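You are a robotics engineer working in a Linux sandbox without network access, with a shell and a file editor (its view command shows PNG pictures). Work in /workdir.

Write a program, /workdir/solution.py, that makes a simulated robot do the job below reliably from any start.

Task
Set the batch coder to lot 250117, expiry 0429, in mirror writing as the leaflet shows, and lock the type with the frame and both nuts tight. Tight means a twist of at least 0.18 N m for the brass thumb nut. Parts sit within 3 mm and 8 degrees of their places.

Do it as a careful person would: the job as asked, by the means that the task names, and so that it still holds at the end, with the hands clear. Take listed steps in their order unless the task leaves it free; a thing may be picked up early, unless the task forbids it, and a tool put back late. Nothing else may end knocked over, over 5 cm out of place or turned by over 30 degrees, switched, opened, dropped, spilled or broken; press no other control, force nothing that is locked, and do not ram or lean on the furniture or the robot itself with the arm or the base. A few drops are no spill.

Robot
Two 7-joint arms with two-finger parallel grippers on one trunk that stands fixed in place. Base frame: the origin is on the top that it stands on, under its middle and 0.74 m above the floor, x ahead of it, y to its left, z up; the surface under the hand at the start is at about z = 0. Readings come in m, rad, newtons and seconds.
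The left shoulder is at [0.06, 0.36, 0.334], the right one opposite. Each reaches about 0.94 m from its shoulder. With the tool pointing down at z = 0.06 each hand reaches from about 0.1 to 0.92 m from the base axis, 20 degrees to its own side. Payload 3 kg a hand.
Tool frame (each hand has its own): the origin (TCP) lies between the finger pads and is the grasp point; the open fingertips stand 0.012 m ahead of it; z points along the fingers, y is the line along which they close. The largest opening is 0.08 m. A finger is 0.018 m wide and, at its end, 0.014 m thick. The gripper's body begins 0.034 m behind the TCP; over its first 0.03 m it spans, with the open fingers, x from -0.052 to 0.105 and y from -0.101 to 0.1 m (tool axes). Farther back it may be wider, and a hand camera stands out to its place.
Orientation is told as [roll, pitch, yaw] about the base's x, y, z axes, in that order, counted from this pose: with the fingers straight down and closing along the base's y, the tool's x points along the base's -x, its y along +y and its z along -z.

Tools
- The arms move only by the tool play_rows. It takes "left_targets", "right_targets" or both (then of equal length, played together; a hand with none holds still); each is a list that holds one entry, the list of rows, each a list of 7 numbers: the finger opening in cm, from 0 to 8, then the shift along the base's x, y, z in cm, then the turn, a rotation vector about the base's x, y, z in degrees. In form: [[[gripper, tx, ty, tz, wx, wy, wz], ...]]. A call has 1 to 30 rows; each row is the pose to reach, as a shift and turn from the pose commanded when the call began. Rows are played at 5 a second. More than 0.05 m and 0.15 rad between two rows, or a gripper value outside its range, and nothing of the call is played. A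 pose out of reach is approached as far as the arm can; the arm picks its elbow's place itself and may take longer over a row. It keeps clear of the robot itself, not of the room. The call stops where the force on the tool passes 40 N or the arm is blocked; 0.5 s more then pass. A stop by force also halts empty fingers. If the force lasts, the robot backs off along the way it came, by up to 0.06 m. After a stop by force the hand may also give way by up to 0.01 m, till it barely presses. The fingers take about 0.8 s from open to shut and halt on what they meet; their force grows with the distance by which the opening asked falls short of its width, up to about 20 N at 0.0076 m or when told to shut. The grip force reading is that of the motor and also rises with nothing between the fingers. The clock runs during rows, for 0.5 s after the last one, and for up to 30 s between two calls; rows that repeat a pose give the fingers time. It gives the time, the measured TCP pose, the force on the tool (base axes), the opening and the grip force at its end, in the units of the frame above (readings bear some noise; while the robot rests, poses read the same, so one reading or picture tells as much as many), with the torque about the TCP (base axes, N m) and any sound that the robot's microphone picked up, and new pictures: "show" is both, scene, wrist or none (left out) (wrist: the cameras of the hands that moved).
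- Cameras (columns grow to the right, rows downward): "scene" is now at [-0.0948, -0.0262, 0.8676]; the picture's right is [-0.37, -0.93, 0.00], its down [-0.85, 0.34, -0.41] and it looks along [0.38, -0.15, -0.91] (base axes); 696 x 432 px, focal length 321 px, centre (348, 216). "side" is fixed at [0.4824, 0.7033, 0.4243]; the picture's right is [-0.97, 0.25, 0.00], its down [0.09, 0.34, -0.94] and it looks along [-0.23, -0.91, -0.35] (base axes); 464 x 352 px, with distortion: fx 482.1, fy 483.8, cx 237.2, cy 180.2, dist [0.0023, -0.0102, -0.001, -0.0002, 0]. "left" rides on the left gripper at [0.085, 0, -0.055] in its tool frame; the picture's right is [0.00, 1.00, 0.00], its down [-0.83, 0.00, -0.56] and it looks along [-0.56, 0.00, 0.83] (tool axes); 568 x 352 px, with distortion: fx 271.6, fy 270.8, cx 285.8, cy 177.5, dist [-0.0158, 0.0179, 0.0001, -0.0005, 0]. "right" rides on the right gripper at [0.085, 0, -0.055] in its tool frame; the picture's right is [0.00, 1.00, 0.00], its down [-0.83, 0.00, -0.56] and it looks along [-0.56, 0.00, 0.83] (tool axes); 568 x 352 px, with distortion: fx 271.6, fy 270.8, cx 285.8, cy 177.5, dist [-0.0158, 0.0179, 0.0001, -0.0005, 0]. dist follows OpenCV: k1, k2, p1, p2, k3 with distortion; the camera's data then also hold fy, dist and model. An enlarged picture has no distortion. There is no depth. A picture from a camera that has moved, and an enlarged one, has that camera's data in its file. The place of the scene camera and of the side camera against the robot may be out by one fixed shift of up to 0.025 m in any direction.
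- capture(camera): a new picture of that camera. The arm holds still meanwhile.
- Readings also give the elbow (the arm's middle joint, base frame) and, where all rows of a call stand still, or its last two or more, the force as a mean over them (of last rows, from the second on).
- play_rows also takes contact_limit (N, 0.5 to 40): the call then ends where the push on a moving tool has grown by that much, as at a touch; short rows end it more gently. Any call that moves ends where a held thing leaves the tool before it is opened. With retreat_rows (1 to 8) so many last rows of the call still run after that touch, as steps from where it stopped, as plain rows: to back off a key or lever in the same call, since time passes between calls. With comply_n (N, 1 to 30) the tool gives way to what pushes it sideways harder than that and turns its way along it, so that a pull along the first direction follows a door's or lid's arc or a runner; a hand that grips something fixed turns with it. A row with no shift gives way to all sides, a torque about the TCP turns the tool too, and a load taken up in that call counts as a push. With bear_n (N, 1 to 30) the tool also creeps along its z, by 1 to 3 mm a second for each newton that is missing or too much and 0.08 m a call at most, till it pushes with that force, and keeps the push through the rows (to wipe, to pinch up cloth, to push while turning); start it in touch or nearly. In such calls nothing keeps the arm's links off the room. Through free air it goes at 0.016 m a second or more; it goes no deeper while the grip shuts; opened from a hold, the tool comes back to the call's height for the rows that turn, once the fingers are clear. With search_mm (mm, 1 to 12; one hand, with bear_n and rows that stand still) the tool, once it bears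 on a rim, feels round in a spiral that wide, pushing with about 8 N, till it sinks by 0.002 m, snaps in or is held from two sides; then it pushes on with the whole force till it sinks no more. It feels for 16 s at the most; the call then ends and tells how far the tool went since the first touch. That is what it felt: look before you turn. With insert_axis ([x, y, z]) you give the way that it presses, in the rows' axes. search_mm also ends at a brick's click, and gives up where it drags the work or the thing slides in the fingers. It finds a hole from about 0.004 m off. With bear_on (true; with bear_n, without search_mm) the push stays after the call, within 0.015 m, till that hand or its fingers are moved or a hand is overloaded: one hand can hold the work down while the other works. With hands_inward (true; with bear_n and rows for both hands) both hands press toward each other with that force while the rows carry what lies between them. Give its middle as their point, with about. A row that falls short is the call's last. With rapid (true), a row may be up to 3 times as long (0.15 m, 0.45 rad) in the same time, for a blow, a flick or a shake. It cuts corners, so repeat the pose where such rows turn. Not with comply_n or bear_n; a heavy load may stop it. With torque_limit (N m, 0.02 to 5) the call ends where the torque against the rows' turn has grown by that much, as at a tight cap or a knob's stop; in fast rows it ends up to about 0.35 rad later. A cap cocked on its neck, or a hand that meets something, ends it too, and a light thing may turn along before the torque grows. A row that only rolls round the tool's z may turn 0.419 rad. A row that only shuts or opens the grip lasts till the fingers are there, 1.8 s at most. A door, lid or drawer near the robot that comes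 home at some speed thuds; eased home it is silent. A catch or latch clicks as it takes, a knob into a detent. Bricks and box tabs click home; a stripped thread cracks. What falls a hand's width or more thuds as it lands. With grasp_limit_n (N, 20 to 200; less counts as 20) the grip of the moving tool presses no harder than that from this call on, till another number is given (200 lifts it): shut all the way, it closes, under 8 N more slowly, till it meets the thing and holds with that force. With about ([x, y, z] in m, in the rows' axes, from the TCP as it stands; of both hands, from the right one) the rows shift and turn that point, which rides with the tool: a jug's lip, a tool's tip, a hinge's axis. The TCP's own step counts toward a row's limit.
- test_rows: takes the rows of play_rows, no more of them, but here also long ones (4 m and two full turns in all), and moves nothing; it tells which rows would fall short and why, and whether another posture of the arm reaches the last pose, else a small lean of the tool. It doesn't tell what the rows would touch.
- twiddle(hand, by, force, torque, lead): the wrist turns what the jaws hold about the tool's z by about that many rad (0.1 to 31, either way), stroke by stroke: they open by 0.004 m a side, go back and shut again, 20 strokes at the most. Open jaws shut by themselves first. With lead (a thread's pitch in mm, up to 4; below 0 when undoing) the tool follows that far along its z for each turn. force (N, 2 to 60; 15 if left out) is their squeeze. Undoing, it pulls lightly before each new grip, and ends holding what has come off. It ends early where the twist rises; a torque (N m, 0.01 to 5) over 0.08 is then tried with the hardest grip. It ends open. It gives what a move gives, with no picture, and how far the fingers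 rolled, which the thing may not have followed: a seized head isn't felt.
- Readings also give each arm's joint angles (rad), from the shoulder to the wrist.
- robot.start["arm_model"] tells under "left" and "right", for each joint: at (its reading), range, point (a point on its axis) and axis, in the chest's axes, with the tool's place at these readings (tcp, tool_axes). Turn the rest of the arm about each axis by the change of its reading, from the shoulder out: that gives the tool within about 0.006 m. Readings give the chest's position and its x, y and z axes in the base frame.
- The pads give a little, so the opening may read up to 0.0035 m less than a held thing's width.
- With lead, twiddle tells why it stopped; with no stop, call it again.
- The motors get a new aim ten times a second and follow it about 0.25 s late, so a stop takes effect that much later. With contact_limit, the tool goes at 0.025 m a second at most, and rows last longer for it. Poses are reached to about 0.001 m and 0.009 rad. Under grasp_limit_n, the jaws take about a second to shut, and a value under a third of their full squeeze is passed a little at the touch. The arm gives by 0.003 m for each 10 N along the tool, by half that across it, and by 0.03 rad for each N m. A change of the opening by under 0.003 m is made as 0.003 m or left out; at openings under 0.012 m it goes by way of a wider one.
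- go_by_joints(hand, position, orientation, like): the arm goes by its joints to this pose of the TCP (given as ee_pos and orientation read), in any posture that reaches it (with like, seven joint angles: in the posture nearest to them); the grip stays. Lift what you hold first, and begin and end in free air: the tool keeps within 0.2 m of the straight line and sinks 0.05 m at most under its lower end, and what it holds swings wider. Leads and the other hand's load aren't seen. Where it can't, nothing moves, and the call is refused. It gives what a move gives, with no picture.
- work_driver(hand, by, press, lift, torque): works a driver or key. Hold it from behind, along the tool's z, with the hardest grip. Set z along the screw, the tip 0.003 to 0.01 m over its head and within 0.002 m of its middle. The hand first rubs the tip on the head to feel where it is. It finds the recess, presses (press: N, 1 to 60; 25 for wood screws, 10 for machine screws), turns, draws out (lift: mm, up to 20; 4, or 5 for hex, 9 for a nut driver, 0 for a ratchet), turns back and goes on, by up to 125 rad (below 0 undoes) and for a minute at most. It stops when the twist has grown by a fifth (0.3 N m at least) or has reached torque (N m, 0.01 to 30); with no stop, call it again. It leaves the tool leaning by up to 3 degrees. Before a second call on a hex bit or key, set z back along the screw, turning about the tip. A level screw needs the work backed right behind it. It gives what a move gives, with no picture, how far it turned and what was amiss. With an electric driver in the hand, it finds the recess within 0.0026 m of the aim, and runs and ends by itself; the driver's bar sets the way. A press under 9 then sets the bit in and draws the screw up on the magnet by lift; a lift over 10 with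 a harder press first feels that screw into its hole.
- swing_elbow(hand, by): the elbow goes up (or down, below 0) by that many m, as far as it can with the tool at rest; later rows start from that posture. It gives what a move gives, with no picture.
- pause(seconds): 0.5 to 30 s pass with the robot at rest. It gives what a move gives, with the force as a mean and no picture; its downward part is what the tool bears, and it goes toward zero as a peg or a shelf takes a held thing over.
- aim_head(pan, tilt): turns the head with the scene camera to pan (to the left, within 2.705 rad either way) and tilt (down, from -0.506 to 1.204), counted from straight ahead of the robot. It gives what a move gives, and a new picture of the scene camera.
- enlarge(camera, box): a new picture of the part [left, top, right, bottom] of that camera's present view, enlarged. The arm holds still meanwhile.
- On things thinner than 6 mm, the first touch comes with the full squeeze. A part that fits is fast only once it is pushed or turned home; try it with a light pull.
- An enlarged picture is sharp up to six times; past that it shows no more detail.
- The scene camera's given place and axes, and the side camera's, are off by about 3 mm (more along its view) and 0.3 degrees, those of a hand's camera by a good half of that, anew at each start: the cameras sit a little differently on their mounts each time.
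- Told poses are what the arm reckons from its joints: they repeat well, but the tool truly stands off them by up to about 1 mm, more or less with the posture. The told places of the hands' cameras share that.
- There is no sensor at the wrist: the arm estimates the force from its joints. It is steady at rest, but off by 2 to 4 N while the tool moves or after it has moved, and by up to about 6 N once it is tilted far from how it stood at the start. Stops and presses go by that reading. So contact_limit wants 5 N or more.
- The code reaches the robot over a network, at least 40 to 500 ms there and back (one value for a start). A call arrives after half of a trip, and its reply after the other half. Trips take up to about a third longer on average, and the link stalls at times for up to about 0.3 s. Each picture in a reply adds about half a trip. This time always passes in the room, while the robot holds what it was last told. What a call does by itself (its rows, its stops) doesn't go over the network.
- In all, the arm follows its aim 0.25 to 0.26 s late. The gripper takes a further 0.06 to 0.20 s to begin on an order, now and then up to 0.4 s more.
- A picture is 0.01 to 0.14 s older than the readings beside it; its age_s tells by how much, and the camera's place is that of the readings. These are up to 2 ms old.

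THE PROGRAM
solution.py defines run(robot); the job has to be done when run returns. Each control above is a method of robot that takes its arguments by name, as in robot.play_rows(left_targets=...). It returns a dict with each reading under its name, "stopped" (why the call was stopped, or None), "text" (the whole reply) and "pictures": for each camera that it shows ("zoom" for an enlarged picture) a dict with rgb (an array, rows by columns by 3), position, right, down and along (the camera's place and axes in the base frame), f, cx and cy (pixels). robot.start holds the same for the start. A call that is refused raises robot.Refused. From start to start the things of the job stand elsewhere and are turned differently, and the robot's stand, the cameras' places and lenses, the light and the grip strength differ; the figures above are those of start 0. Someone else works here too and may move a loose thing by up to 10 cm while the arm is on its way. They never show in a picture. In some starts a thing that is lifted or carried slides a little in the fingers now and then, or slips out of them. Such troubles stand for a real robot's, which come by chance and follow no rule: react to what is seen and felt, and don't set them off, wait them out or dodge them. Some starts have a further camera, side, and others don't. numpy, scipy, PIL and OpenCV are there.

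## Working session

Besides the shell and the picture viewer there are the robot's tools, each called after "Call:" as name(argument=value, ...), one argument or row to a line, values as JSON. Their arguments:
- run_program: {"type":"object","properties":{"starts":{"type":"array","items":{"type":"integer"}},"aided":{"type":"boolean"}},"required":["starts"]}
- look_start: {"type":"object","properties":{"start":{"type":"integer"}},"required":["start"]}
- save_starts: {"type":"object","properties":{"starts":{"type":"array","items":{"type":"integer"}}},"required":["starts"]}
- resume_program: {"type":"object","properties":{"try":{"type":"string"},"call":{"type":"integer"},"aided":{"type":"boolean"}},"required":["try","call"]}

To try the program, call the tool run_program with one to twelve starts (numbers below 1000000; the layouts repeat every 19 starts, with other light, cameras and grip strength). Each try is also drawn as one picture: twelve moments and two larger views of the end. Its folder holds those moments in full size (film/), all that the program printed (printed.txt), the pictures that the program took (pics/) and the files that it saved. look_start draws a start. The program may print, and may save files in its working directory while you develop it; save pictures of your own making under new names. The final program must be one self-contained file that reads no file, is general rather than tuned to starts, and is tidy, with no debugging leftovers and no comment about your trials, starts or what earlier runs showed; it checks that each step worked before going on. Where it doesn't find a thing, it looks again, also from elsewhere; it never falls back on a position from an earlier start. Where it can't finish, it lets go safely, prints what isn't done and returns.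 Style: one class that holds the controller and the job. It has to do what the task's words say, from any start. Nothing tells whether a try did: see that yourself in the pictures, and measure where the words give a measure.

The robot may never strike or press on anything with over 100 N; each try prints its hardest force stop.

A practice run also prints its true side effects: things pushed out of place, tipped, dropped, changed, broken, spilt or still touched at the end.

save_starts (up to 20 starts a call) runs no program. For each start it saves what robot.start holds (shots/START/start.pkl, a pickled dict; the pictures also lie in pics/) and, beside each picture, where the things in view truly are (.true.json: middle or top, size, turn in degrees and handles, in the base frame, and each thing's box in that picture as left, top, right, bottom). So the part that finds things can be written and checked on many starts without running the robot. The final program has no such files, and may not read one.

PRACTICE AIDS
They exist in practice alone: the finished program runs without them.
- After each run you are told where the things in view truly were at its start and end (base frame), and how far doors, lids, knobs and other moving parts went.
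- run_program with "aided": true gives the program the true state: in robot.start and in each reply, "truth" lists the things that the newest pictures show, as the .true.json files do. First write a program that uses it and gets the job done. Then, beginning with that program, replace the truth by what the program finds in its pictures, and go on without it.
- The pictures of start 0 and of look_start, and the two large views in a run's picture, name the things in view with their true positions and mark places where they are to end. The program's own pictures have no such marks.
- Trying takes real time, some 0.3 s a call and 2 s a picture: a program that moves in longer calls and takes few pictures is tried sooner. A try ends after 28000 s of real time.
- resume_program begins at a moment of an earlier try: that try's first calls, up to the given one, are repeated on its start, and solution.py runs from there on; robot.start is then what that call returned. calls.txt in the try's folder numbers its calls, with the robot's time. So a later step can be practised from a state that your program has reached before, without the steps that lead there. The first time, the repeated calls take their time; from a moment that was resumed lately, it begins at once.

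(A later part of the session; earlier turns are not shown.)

Call:
run_program(
  starts=[51234,88017,120455,203311,310002,415926,535897,623846,733832,795028,841971,939937],
)

```text
start 51234: the program ran to its end; ended at 1352 s after 812 calls; force stops 0; side effects: none; picture: runs/053_start51234/film.png
truly, at the start (base frame, m): blue type holder middle [0.32, -0.02, 0.029], turned -90.0 degrees; figure zero type middle [0.316, 0.196, 0.021], turned -26.0 degrees; figure zero type middle [0.362, 0.152, 0.021], turned -74.0 degrees; figure one type middle [0.445, 0.182, 0.021], turned 82.0 degrees; figure one type middle [0.239, 0.065, 0.021], turned -81.0 degrees; figure two type middle [0.169, 0.185, 0.007], turned 154.0 degrees; figure two type middle [0.279, 0.294, 0.021], turned 17.0 degrees; figure four type middle [0.474, -0.136, 0.021], turned -48.0 degrees; figure five type middle [0.307, -0.349, 0.021], turned -173.0 degrees; figure seven type middle [0.212, -0.041, 0.021], turned -43.0 degrees; figure nine type middle [0.217, -0.304, 0.021], turned 17.0 degrees; locking frame middle [0.435, -0.02, 0.019], turned -90.0 degrees; brass thumb nut middle [0.497, 0.051, 0.014], turned 135.0 degrees; brass thumb nut middle [0.421, -0.234, 0.014], turned 85.0 degrees; coder leaflet middle [0.625, -0.02, 0.133], turned -90.0 degrees; coder work board middle [0.35, -0.02, 0.008], turned -90.0 degrees
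truly, at the end (base frame, m): blue type holder middle [0.319, -0.02, 0.029], turned -90.0 degrees; figure zero type middle [0.336, -0.029, 0.037], turned 90.0 degrees; figure zero type middle [0.303, -0.046, 0.037], turned -90.0 degrees; figure one type middle [0.336, 0.005, 0.037], turned -90.0 degrees; figure one type middle [0.336, -0.012, 0.037], turned -90.0 degrees; figure two type middle [0.304, -0.012, 0.037], turned -89.0 degrees; figure two type middle [0.336, -0.063, 0.037], turned -90.0 degrees; figure four type middle [0.304, -0.029, 0.037], turned -90.0 degrees; figure five type middle [0.336, -0.045, 0.037], turned -90.0 degrees; figure seven type middle [0.335, 0.022, 0.037], turned -90.0 degrees; figure nine type middle [0.303, 0.005, 0.037], turned -90.0 degrees; locking frame middle [0.32, -0.02, 0.035], turned -90.0 degrees; brass thumb nut middle [0.319, 0.049, 0.043], turned 97.0 degrees; brass thumb nut middle [0.319, -0.089, 0.043], turned -10.0 degrees
Trouble with type 1, a 2: it slipped out of the fingers
Trouble with type 1, a 2: it slipped out of the fingers
Trouble with type 5, a 1: it has slid in the fingers, which would meet its neighbours
Trouble with type 10, a 9: it slipped out of the fingers
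Trouble with the frame: it slipped out of the fingers
The coder is set and locked.

start 88017: the program ran to its end; ended at 898 s after 627 calls; force stops 0; side effects: none; picture: runs/053_start88017/film.png
truly, at the start (base frame, m): blue type holder middle [0.32, -0.12, 0.029], turned -90.0 degrees; figure zero type middle [0.465, 0.111, 0.021], turned -10.0 degrees; figure zero type middle [0.498, -0.005, 0.021], turned -60.0 degrees; figure one type middle [0.444, -0.233, 0.021], turned -5.0 degrees; figure one type middle [0.29, 0.231, 0.007], turned -144.0 degrees; figure two type middle [0.212, 0.116, 0.021], turned 13.0 degrees; figure two type middle [0.205, 0.18, 0.021], turned -76.0 degrees; figure four type middle [0.516, -0.169, 0.01], turned -88.0 degrees; figure five type middle [0.46, -0.352, 0.021], turned -84.0 degrees; figure seven type middle [0.255, -0.244, 0.021], turned 95.0 degrees; figure nine type middle [0.187, -0.335, 0.007], turned -1.0 degrees; locking frame middle [0.435, -0.12, 0.019], turned -90.0 degrees; brass thumb nut middle [0.368, 0.062, 0.014], turned 115.0 degrees; brass thumb nut middle [0.412, -0.3, 0.014], turned -166.0 degrees; coder leaflet middle [0.625, -0.12, 0.133], turned -90.0 degrees; figure three type middle [0.345, -0.289, 0.021], turned -88.0 degrees
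truly, at the end (base frame, m): blue type holder middle [0.32, -0.12, 0.029], turned -90.0 degrees; figure zero type middle [0.304, -0.145, 0.037], turned -90.0 degrees; figure zero type middle [0.336, -0.129, 0.037], turned -91.0 degrees; figure one type middle [0.336, -0.111, 0.037], turned -91.0 degrees; figure one type middle [0.336, -0.095, 0.037], turned -91.0 degrees; figure two type middle [0.336, -0.163, 0.037], turned -90.0 degrees; figure two type middle [0.304, -0.112, 0.037], turned -91.0 degrees; figure four type middle [0.304, -0.129, 0.037], turned -91.0 degrees; figure five type middle [0.336, -0.146, 0.037], turned -90.0 degrees; figure seven type middle [0.336, -0.077, 0.037], turned -91.0 degrees; figure nine type middle [0.304, -0.095, 0.037], turned -91.0 degrees; locking frame middle [0.32, -0.12, 0.035], turned -90.0 degrees; brass thumb nut middle [0.319, -0.189, 0.043], turned -17.0 degrees; brass thumb nut middle [0.32, -0.051, 0.043], turned -29.0 degrees
The coder is set and locked.

start 120455: the program ran to its end; ended at 751 s after 545 calls; force stops 0; side effects: none; picture: runs/053_start120455/film.png
truly, at the start (base frame, m): blue type holder middle [0.32, -0.02, 0.029], turned -90.0 degrees; figure zero type middle [0.429, 0.201, 0.021], turned 47.0 degrees; figure zero type middle [0.484, 0.147, 0.021], turned 131.0 degrees; figure one type middle [0.345, 0.149, 0.021], turned -85.0 degrees; figure one type middle [0.206, 0.298, 0.021], turned 27.0 degrees; figure two type middle [0.28, 0.222, 0.021], turned 77.0 degrees; figure two type middle [0.283, 0.293, 0.021], turned 147.0 degrees; figure four type middle [0.483, -0.168, 0.021], turned -113.0 degrees; figure five type middle [0.418, -0.306,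 0.021], turned 99.0 degrees; figure seven type middle [0.274, -0.295, 0.021], turned 87.0 degrees; figure nine type middle [0.246, -0.136, 0.021], turned 115.0 degrees; locking frame middle [0.435, -0.02, 0.019], turned -90.0 degrees; brass thumb nut middle [0.396, 0.15, 0.014], turned -90.0 degrees; brass thumb nut middle [0.407, -0.141, 0.014], turned -170.0 degrees; coder leaflet middle [0.625, -0.02, 0.133], turned -90.0 degrees; figure three type middle [0.345, -0.189, 0.021], turned -88.0 degrees
truly, at the end (base frame, m): blue type holder middle [0.319, -0.02, 0.029], turned -91.0 degrees; figure zero type middle [0.303, -0.046, 0.037], turned -90.0 degrees; figure zero type middle [0.336, -0.029, 0.037], turned 89.0 degrees; figure one type middle [0.336, 0.005, 0.037], turned -91.0 degrees; figure one type middle [0.336, -0.013, 0.037], turned -91.0 degrees; figure two type middle [0.304, -0.012, 0.037], turned -91.0 degrees; figure two type middle [0.335, -0.063, 0.037], turned -91.0 degrees; figure four type middle [0.304, -0.029, 0.037], turned -90.0 degrees; figure five type middle [0.336, -0.046, 0.037], turned -91.0 degrees; figure seven type middle [0.336, 0.022, 0.037], turned -91.0 degrees; figure nine type middle [0.304, 0.005, 0.037], turned -91.0 degrees; locking frame middle [0.319, -0.02, 0.035], turned -91.0 degrees; brass thumb nut middle [0.32, 0.049, 0.043], turned -121.0 degrees; brass thumb nut middle [0.319, -0.089, 0.043], turned -149.0 degrees
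The coder is set and locked.

start 203311: the program ran to its end; ended at 777 s after 547 calls; force stops 0; side effects: none; picture: runs/053_start203311/film.png
truly, at the start (base frame, m): blue type holder middle [0.32, -0.02, 0.029], turned -90.0 degrees; figure zero type middle [0.42, 0.218, 0.021], turned -40.0 degrees; figure zero type middle [0.49, 0.191, 0.021], turned -86.0 degrees; figure one type middle [0.394, 0.151, 0.021], turned 78.0 degrees; figure one type middle [0.21, 0.023, 0.021], turned -27.0 degrees; figure two type middle [0.21, 0.147, 0.021], turned -33.0 degrees; figure two type middle [0.219, 0.22, 0.021], turned 157.0 degrees; figure four type middle [0.496, 0.033, 0.021], turned -136.0 degrees; figure five type middle [0.409, -0.301, 0.021], turned 173.0 degrees; figure seven type middle [0.214, -0.063, 0.021], turned -170.0 degrees; figure nine type middle [0.25, -0.067, 0.021], turned 53.0 degrees; locking frame middle [0.435, -0.02, 0.019], turned -90.0 degrees; brass thumb nut middle [0.413, 0.105, 0.014], turned -128.0 degrees; brass thumb nut middle [0.494, -0.041, 0.014], turned 80.0 degrees; coder leaflet middle [0.625, -0.02, 0.133], turned -90.0 degrees; figure three type middle [0.345, -0.189, 0.021], turned -88.0 degrees
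truly, at the end (base frame, m): blue type holder middle [0.32, -0.02, 0.029], turned -90.0 degrees; figure zero type middle [0.336, -0.029, 0.037], turned -90.0 degrees; figure zero type middle [0.304, -0.045, 0.037], turned 90.0 degrees; figure one type middle [0.336, 0.005, 0.037], turned -90.0 degrees; figure one type middle [0.336, -0.012, 0.037], turned -90.0 degrees; figure two type middle [0.304, -0.012, 0.037], turned -90.0 degrees; figure two type middle [0.336, -0.063, 0.037], turned -91.0 degrees; figure four type middle [0.304, -0.029, 0.037], turned -90.0 degrees; figure five type middle [0.336, -0.046, 0.037], turned -90.0 degrees; figure seven type middle [0.336, 0.022, 0.037], turned -90.0 degrees; figure nine type middle [0.304, 0.005, 0.037], turned -90.0 degrees; locking frame middle [0.32, -0.02, 0.035], turned -91.0 degrees; brass thumb nut middle [0.319, -0.089, 0.043], turned -88.0 degrees; brass thumb nut middle [0.321, 0.049, 0.043], turned -122.0 degrees
The coder is set and locked.

start 310002: the program ran to its end; ended at 832 s after 596 calls; force stops 0; side effects: none; picture: runs/053_start310002/film.png
truly, at the start (base frame, m): blue type holder middle [0.27, 0.03, 0.029], turned -90.0 degrees; figure zero type middle [0.385, 0.313, 0.021], turned 125.0 degrees; figure zero type middle [0.337, 0.057, 0.021], turned -178.0 degrees; figure one type middle [0.428, 0.222, 0.021], turned 27.0 degrees; figure one type middle [0.243, 0.355, 0.021], turned 166.0 degrees; figure two type middle [0.167, -0.004, 0.021], turned 90.0 degrees; figure two type middle [0.167, 0.244, 0.021], turned -139.0 degrees; figure four type middle [0.295, -0.185, 0.021], turned -98.0 degrees; figure five type middle [0.401, -0.205,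 0.021], turned -10.0 degrees; figure seven type middle [0.194, 0.066, 0.021], turned -178.0 degrees; figure nine type middle [0.109, 0.072, 0.01], turned 92.0 degrees; locking frame middle [0.385, 0.03, 0.019], turned -90.0 degrees; brass thumb nut middle [0.316, 0.202, 0.014], turned -96.0 degrees; brass thumb nut middle [0.449, -0.157, 0.014], turned -3.0 degrees; coder leaflet middle [0.575, 0.03, 0.133], turned -90.0 degrees; coder work board middle [0.3, 0.03, 0.008], turned -90.0 degrees
truly, at the end (base frame, m): blue type holder middle [0.268, 0.03, 0.029], turned -90.0 degrees; figure zero type middle [0.285, 0.021, 0.037], turned 90.0 degrees; figure zero type middle [0.253, 0.004, 0.037], turned 90.0 degrees; figure one type middle [0.285, 0.038, 0.037], turned -90.0 degrees; figure one type middle [0.285, 0.055, 0.037], turned -90.0 degrees; figure two type middle [0.253, 0.038, 0.037], turned -90.0 degrees; figure two type middle [0.285, -0.013, 0.037], turned -90.0 degrees; figure four type middle [0.253, 0.021, 0.037], turned -90.0 degrees; figure five type middle [0.285, 0.004, 0.037], turned -90.0 degrees; figure seven type middle [0.284, 0.072, 0.037], turned -90.0 degrees; figure nine type middle [0.253, 0.055, 0.037], turned -90.0 degrees; locking frame middle [0.269, 0.029, 0.035], turned -90.0 degrees; brass thumb nut middle [0.268, 0.099, 0.043], turned -157.0 degrees; brass thumb nut middle [0.269, -0.039, 0.043], turned 65.0 degrees
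The coder is set and locked.

start 415926: the program ran to its end; ended at 990 s after 713 calls; force stops 0; side effects: none; picture: runs/053_start415926/film.png
truly, at the start (base frame, m): blue type holder middle [0.32, -0.07, 0.029], turned -90.0 degrees; figure zero type middle [0.484, 0.188, 0.021], turned 64.0 degrees; figure zero type middle [0.405, 0.044, 0.021], turned 88.0 degrees; figure one type middle [0.347, 0.134, 0.021], turned -81.0 degrees; figure one type middle [0.099, 0.135, 0.013], turned -129.0 degrees; figure two type middle [0.206, -0.135, 0.021], turned 20.0 degrees; figure two type middle [0.286, 0.044, 0.021], turned 126.0 degrees; figure four type middle [0.397, -0.194, 0.021], turned 133.0 degrees; figure five type middle [0.391, -0.372, 0.021], turned 68.0 degrees; figure seven type middle [0.217, -0.38, 0.021], turned 61.0 degrees; figure nine type middle [0.183, -0.191, 0.007], turned 102.0 degrees; locking frame middle [0.435, -0.07, 0.019], turned -90.0 degrees; brass thumb nut middle [0.468, 0.111, 0.014], turned -5.0 degrees; brass thumb nut middle [0.472, -0.24, 0.014], turned -123.0 degrees; coder leaflet middle [0.616, -0.168, 0.133], turned -91.0 degrees; figure three type middle [0.345, -0.239, 0.021], turned -88.0 degrees
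truly, at the end (base frame, m): blue type holder middle [0.319, -0.07, 0.029], turned -91.0 degrees; figure zero type middle [0.335, -0.079, 0.037], turned 89.0 degrees; figure zero type middle [0.303, -0.096, 0.037], turned 90.0 degrees; figure one type middle [0.335, -0.062, 0.037], turned -90.0 degrees; figure one type middle [0.336, -0.045, 0.037], turned -91.0 degrees; figure two type middle [0.335, -0.113, 0.037], turned -91.0 degrees; figure two type middle [0.303, -0.062, 0.037], turned -91.0 degrees; figure four type middle [0.303, -0.079, 0.037], turned -91.0 degrees; figure five type middle [0.335, -0.096, 0.037], turned -90.0 degrees; figure seven type middle [0.335, -0.028, 0.037], turned -91.0 degrees; figure nine type middle [0.303, -0.044, 0.037], turned -91.0 degrees; locking frame middle [0.319, -0.071, 0.035], turned -91.0 degrees; brass thumb nut middle [0.318, -0.139, 0.043], turned -38.0 degrees; brass thumb nut middle [0.32, -0.001, 0.043], turned 20.0 degrees
Trouble with type 5, a 1: it has slid in the fingers, which would meet its neighbours
The coder is set and locked.

start 535897: the program ran to its end; ended at 1254 s after 763 calls; force stops 0; side effects: none; picture: runs/053_start535897/film.png
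truly, at the start (base frame, m): blue type holder middle [0.32, 0.08, 0.029], turned -90.0 degrees; figure zero type middle [0.322, 0.391, 0.021], turned 41.0 degrees; figure zero type middle [0.466, 0.209, 0.021], turned 120.0 degrees; figure one type middle [0.337, 0.203, 0.021], turned -138.0 degrees; figure one type middle [0.217, 0.362, 0.021], turned 13.0 degrees; figure two type middle [0.214, 0.235, 0.021], turned -64.0 degrees; figure two type middle [0.278, 0.434, 0.007], turned -139.0 degrees; figure four type middle [0.475, -0.092, 0.021], turned 112.0 degrees; figure five type middle [0.431, -0.213, 0.021], turned -64.0 degrees; figure seven type middle [0.139, -0.187, 0.013], turned 82.0 degrees; figure nine type middle [0.161, 0.067, 0.007], turned -24.0 degrees; locking frame middle [0.435, 0.08, 0.019], turned -90.0 degrees; brass thumb nut middle [0.411, 0.274, 0.014], turned -54.0 degrees; brass thumb nut middle [0.35, -0.13, 0.014], turned -95.0 degrees; coder leaflet middle [0.625, 0.08, 0.133], turned -90.0 degrees; coder work board middle [0.35, 0.08, 0.008], turned -90.0 degrees
truly, at the end (base frame, m): blue type holder middle [0.319, 0.08, 0.029], turned -91.0 degrees; figure zero type middle [0.303, 0.054, 0.037], turned -91.0 degrees; figure zero type middle [0.335, 0.071, 0.037], turned 90.0 degrees; figure one type middle [0.335, 0.088, 0.037], turned -90.0 degrees; figure one type middle [0.336, 0.105, 0.037], turned -91.0 degrees; figure two type middle [0.335, 0.037, 0.037], turned -90.0 degrees; figure two type middle [0.303, 0.089, 0.037], turned -90.0 degrees; figure four type middle [0.303, 0.071, 0.037], turned -90.0 degrees; figure five type middle [0.335, 0.054, 0.037], turned -91.0 degrees; figure seven type middle [0.336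, 0.122, 0.037], turned -91.0 degrees; figure nine type middle [0.303, 0.105, 0.037], turned -90.0 degrees; locking frame middle [0.319, 0.08, 0.035], turned -91.0 degrees; brass thumb nut middle [0.32, 0.149, 0.043], turned -120.0 degrees; brass thumb nut middle [0.318, 0.011, 0.043], turned -75.0 degrees
Trouble with type 4, a 1: the arm fell short
Trouble with type 5, a 1: the arm fell short
The coder is set and locked.

start 623846: the program ran to its end; ended at 1307 s after 756 calls; force stops 0; side effects: none; picture: runs/053_start623846/film.png
truly, at the start (base frame, m): blue type holder middle [0.306, -0.02, 0.029], turned 87.0 degrees; figure zero type middle [0.449, 0.174, 0.021], turned -8.0 degrees; figure zero type middle [0.345, 0.145, 0.021], turned -84.0 degrees; figure one type middle [0.488, 0.006, 0.021], turned -5.0 degrees; figure one type middle [0.183, 0.104, 0.007], turned -80.0 degrees; figure two type middle [0.21, 0.221, 0.021], turned -161.0 degrees; figure two type middle [0.278, -0.183, 0.021], turned 131.0 degrees; figure four type middle [0.479, -0.212, 0.021], turned 154.0 degrees; figure five type middle [0.493, -0.306, 0.021], turned 12.0 degrees; figure seven type middle [0.218, -0.399, 0.021], turned 36.0 degrees; figure nine type middle [0.188, -0.282, 0.007], turned 95.0 degrees; locking frame middle [0.435, -0.07, 0.019], turned -90.0 degrees; brass thumb nut middle [0.409, -0.192, 0.014], turned 134.0 degrees; brass thumb nut middle [0.4, -0.284, 0.014], turned 171.0 degrees; coder leaflet middle [0.616, -0.076, 0.133], turned -91.0 degrees; coder work board middle [0.35, -0.07, 0.008], turned -90.0 degrees
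truly, at the end (base frame, m): blue type holder middle [0.306, -0.021, 0.029], turned 87.0 degrees; figure zero type middle [0.29, -0.012, 0.038], turned 87.0 degrees; figure zero type middle [0.323, 0.003, 0.038], turned -93.0 degrees; figure one type middle [0.29, -0.029, 0.038], turned 87.0 degrees; figure one type middle [0.289, -0.045, 0.037], turned 87.0 degrees; figure two type middle [0.321, -0.031, 0.038], turned 87.0 degrees; figure two type middle [0.291, 0.022, 0.038], turned 87.0 degrees; figure four type middle [0.322, -0.014, 0.038], turned 87.0 degrees; figure five type middle [0.291, 0.005, 0.038], turned 87.0 degrees; figure seven type middle [0.288, -0.063, 0.037], turned 87.0 degrees; figure nine type middle [0.32, -0.047, 0.037], turned 87.0 degrees; locking frame middle [0.306, -0.021, 0.036], turned 87.0 degrees; brass thumb nut middle [0.309, 0.048, 0.044], turned 17.0 degrees; brass thumb nut middle [0.302, -0.09, 0.044], turned -51.0 degrees
Trouble with the frame: it slipped out of the fingers
The coder is set and locked.

start 733832: the program ran to its end; ended at 1110 s after 675 calls; force stops 0; side effects: none; picture: runs/053_start733832/film.png
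truly, at the start (base frame, m): blue type holder middle [0.32, -0.02, 0.029], turned -90.0 degrees; figure zero type middle [0.429, 0.201, 0.021], turned 47.0 degrees; figure zero type middle [0.484, 0.147, 0.021], turned 131.0 degrees; figure one type middle [0.345, 0.149, 0.021], turned -85.0 degrees; figure one type middle [0.206, 0.298, 0.021], turned 27.0 degrees; figure two type middle [0.28, 0.222, 0.021], turned 77.0 degrees; figure two type middle [0.283, 0.293, 0.021], turned 147.0 degrees; figure four type middle [0.483, -0.168, 0.021], turned -113.0 degrees; figure five type middle [0.418, -0.306, 0.021], turned 99.0 degrees; figure seven type middle [0.274, -0.295, 0.021], turned 87.0 degrees; figure nine type middle [0.246, -0.136, 0.021], turned 115.0 degrees; locking frame middle [0.435, -0.02, 0.019], turned -90.0 degrees; brass thumb nut middle [0.396, 0.15, 0.014], turned -90.0 degrees; brass thumb nut middle [0.407, -0.141, 0.014], turned -170.0 degrees; coder leaflet middle [0.625, -0.02, 0.133], turned -90.0 degrees; figure three type middle [0.345, -0.189, 0.021], turned -88.0 degrees
truly, at the end (base frame, m): blue type holder middle [0.32, -0.02, 0.029], turned -90.0 degrees; figure zero type middle [0.304, -0.046, 0.037], turned 90.0 degrees; figure zero type middle [0.336, -0.029, 0.037], turned 90.0 degrees; figure one type middle [0.336, 0.005, 0.037], turned -90.0 degrees; figure one type middle [0.336, -0.012, 0.037], turned -90.0 degrees; figure two type middle [0.336, -0.063, 0.037], turned -90.0 degrees; figure two type middle [0.304, -0.012, 0.037], turned -90.0 degrees; figure four type middle [0.304, -0.029, 0.037], turned -90.0 degrees; figure five type middle [0.336, -0.046, 0.037], turned -90.0 degrees; figure seven type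 middle [0.336, 0.022, 0.037], turned -90.0 degrees; figure nine type middle [0.304, 0.005, 0.037], turned -90.0 degrees; locking frame middle [0.32, -0.021, 0.035], turned -90.0 degrees; brass thumb nut middle [0.32, 0.049, 0.043], turned -131.0 degrees; brass thumb nut middle [0.319, -0.089, 0.043], turned -163.0 degrees
Trouble with type 1, a 2: it slipped out of the fingers
Trouble with type 3, a 0: it slipped out of the fingers
The coder is set and locked.

start 795028: the program ran to its end; ended at 725 s after 525 calls; force stops 0; side effects: none; picture: runs/053_start795028/film.png
truly, at the start (base frame, m): blue type holder middle [0.32, -0.02, 0.029], turned -90.0 degrees; figure zero type middle [0.42, 0.218, 0.021], turned -40.0 degrees; figure zero type middle [0.49, 0.191, 0.021], turned -86.0 degrees; figure one type middle [0.394, 0.151, 0.021], turned 78.0 degrees; figure one type middle [0.21, 0.023, 0.021], turned -27.0 degrees; figure two type middle [0.21, 0.147, 0.021], turned -33.0 degrees; figure two type middle [0.219, 0.22, 0.021], turned 157.0 degrees; figure four type middle [0.496, 0.033, 0.021], turned -136.0 degrees; figure five type middle [0.409, -0.301, 0.021], turned 173.0 degrees; figure seven type middle [0.214, -0.063, 0.021], turned -170.0 degrees; figure nine type middle [0.25, -0.067, 0.021], turned 53.0 degrees; locking frame middle [0.435, -0.02, 0.019], turned -90.0 degrees; brass thumb nut middle [0.413, 0.105, 0.014], turned -128.0 degrees; brass thumb nut middle [0.494, -0.041, 0.014], turned 80.0 degrees; coder leaflet middle [0.625, -0.02, 0.133], turned -90.0 degrees; figure three type middle [0.345, -0.189, 0.021], turned -88.0 degrees
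truly, at the end (base frame, m): blue type holder middle [0.319, -0.02, 0.029], turned -91.0 degrees; figure zero type middle [0.303, -0.046, 0.037], turned -90.0 degrees; figure zero type middle [0.335, -0.029, 0.037], turned -90.0 degrees; figure one type middle [0.336, 0.005, 0.037], turned -90.0 degrees; figure one type middle [0.335, -0.012, 0.037], turned -90.0 degrees; figure two type middle [0.303, -0.012, 0.037], turned -90.0 degrees; figure two type middle [0.335, -0.063, 0.037], turned -90.0 degrees; figure four type middle [0.303, -0.029, 0.037], turned -91.0 degrees; figure five type middle [0.335, -0.046, 0.037], turned -90.0 degrees; figure seven type middle [0.336, 0.022, 0.037], turned -90.0 degrees; figure nine type middle [0.304, 0.005, 0.037], turned -90.0 degrees; locking frame middle [0.319, -0.02, 0.035], turned -90.0 degrees; brass thumb nut middle [0.319, -0.089, 0.043], turned -33.0 degrees; brass thumb nut middle [0.32, 0.049, 0.043], turned -150.0 degrees
The coder is set and locked.

start 841971: the program ran to its end; ended at 767 s after 548 calls; force stops 0; side effects: none; picture: runs/053_start841971/film.png
truly, at the start (base frame, m): blue type holder middle [0.317, -0.12, 0.029], turned -89.0 degrees; figure zero type middle [0.468, 0.107, 0.021], turned 162.0 degrees; figure zero type middle [0.428, 0.085, 0.021], turned 90.0 degrees; figure one type middle [0.327, 0.099, 0.021], turned -23.0 degrees; figure one type middle [0.234, -0.104, 0.021], turned -80.0 degrees; figure two type middle [0.227, -0.224, 0.021], turned 51.0 degrees; figure two type middle [0.195, 0.13, 0.021], turned 132.0 degrees; figure four type middle [0.4, -0.285, 0.021], turned -55.0 degrees; figure five type middle [0.466, -0.362,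 0.021], turned -134.0 degrees; figure seven type middle [0.226, -0.167, 0.021], turned -67.0 degrees; figure nine type middle [0.225, -0.32, 0.021], turned -112.0 degrees; locking frame middle [0.432, -0.118, 0.019], turned -89.0 degrees; brass thumb nut middle [0.451, 0.001, 0.014], turned -142.0 degrees; brass thumb nut middle [0.385, 0.022, 0.014], turned -104.0 degrees; figure three type middle [0.345, -0.289, 0.021], turned -87.0 degrees; coder leaflet middle [0.62, -0.092, 0.133], turned -90.0 degrees
truly, at the end (base frame, m): blue type holder middle [0.316, -0.12, 0.029], turned -90.0 degrees; figure zero type middle [0.3, -0.146, 0.037], turned -90.0 degrees; figure zero type middle [0.332, -0.129, 0.037], turned 90.0 degrees; figure one type middle [0.331, -0.112, 0.037], turned -90.0 degrees; figure one type middle [0.331, -0.095, 0.037], turned -90.0 degrees; figure two type middle [0.3, -0.112, 0.037], turned -90.0 degrees; figure two type middle [0.332, -0.163, 0.037], turned -89.0 degrees; figure four type middle [0.3, -0.129, 0.037], turned -90.0 degrees; figure five type middle [0.332, -0.146, 0.037], turned -90.0 degrees; figure seven type middle [0.331, -0.078, 0.037], turned -90.0 degrees; figure nine type middle [0.299, -0.095, 0.037], turned -90.0 degrees; locking frame middle [0.316, -0.121, 0.035], turned -89.0 degrees; brass thumb nut middle [0.315, -0.051, 0.043], turned 160.0 degrees; brass thumb nut middle [0.316, -0.189, 0.043], turned 157.0 degrees
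The coder is set and locked.

start 939937: the program ran to its end; ended at 1040 s after 602 calls; force stops 0; side effects: none; picture: runs/053_start939937/film.png
truly, at the start (base frame, m): blue type holder middle [0.31, 0.072, 0.029], turned -90.0 degrees; figure zero type middle [0.418, 0.312, 0.021], turned -148.0 degrees; figure zero type middle [0.384, 0.265, 0.021], turned -161.0 degrees; figure one type middle [0.476, 0.08, 0.021], turned 161.0 degrees; figure one type middle [0.223, 0.156, 0.021], turned 107.0 degrees; figure two type middle [0.211, 0.325, 0.021], turned 110.0 degrees; figure two type middle [0.202, 0.242, 0.021], turned -62.0 degrees; figure four type middle [0.395, -0.13, 0.021], turned -161.0 degrees; figure five type middle [0.477, -0.178, 0.021], turned 8.0 degrees; figure seven type middle [0.205, -0.247, 0.021], turned -80.0 degrees; figure nine type middle [0.203, -0.001, 0.021], turned 110.0 degrees; locking frame middle [0.425, 0.073, 0.019], turned -90.0 degrees; brass thumb nut middle [0.443, 0.244, 0.014], turned 158.0 degrees; brass thumb nut middle [0.421, -0.052, 0.014], turned -103.0 degrees; coder leaflet middle [0.616, 0.079, 0.133], turned -89.0 degrees; figure three type middle [0.336, -0.097, 0.021], turned -88.0 degrees
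truly, at the end (base frame, m): blue type holder middle [0.309, 0.072, 0.029], turned -91.0 degrees; figure zero type middle [0.292, 0.047, 0.037], turned -91.0 degrees; figure zero type middle [0.325, 0.063, 0.037], turned -91.0 degrees; figure one type middle [0.325, 0.097, 0.037], turned -91.0 degrees; figure one type middle [0.325, 0.08, 0.037], turned -91.0 degrees; figure two type middle [0.293, 0.08, 0.037], turned -91.0 degrees; figure two type middle [0.324, 0.029, 0.037], turned -91.0 degrees; figure four type middle [0.293, 0.064, 0.037], turned -91.0 degrees; figure five type middle [0.324, 0.046, 0.037], turned -91.0 degrees; figure seven type middle [0.325, 0.114, 0.037], turned -91.0 degrees; figure nine type middle [0.293, 0.098, 0.037], turned -91.0 degrees; locking frame middle [0.308, 0.072, 0.035], turned -91.0 degrees; brass thumb nut middle [0.307, 0.003, 0.043], turned 52.0 degrees; brass thumb nut middle [0.31, 0.141, 0.043], turned -7.0 degrees
The coder is set and locked.
```

```bash
cd /workdir; cmp solution.py runs/053_start939937/solution.py && cmp solution.py runs/051_start383/solution.py && echo same; grep -n "open(\|pickle\|truth\|DEV\|print(" solution.py; grep -n -i "trial\|start [0-9]\|earlier\|debug" solution.py; echo; cat runs/05[123]_*/printed.txt | sed 's/Trouble with [^:]*: //' | cut -c1-70 | sort | uniq -c; echo; grep -l "slipped out\|left the tool" runs/05[123]_*/printed.txt | wc -l; ls -d runs/05[123]_* | sed 's/.*start//' | awk '{print $1%19}' | sort -un | tr '\n' ' '
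```

```text
same
1027:        print("Not done: " + "; ".join(step[0] for step in todo) if todo else "The coder is set and locked.")
1038:                print(f"Trouble with {name}: {trouble}")

     32 The coder is set and locked.
      6 it has slid in the fingers, which would meet its neighbours
     19 it slipped out of the fingers
      2 no way is free
      1 stopped in row 13 (right hand): the held thing left the tool; the comm
      2 the arm fell short

13
0 1 2 3 4 5 6 7 8 9 10 11 12 13 14 15 16 17 18 
```

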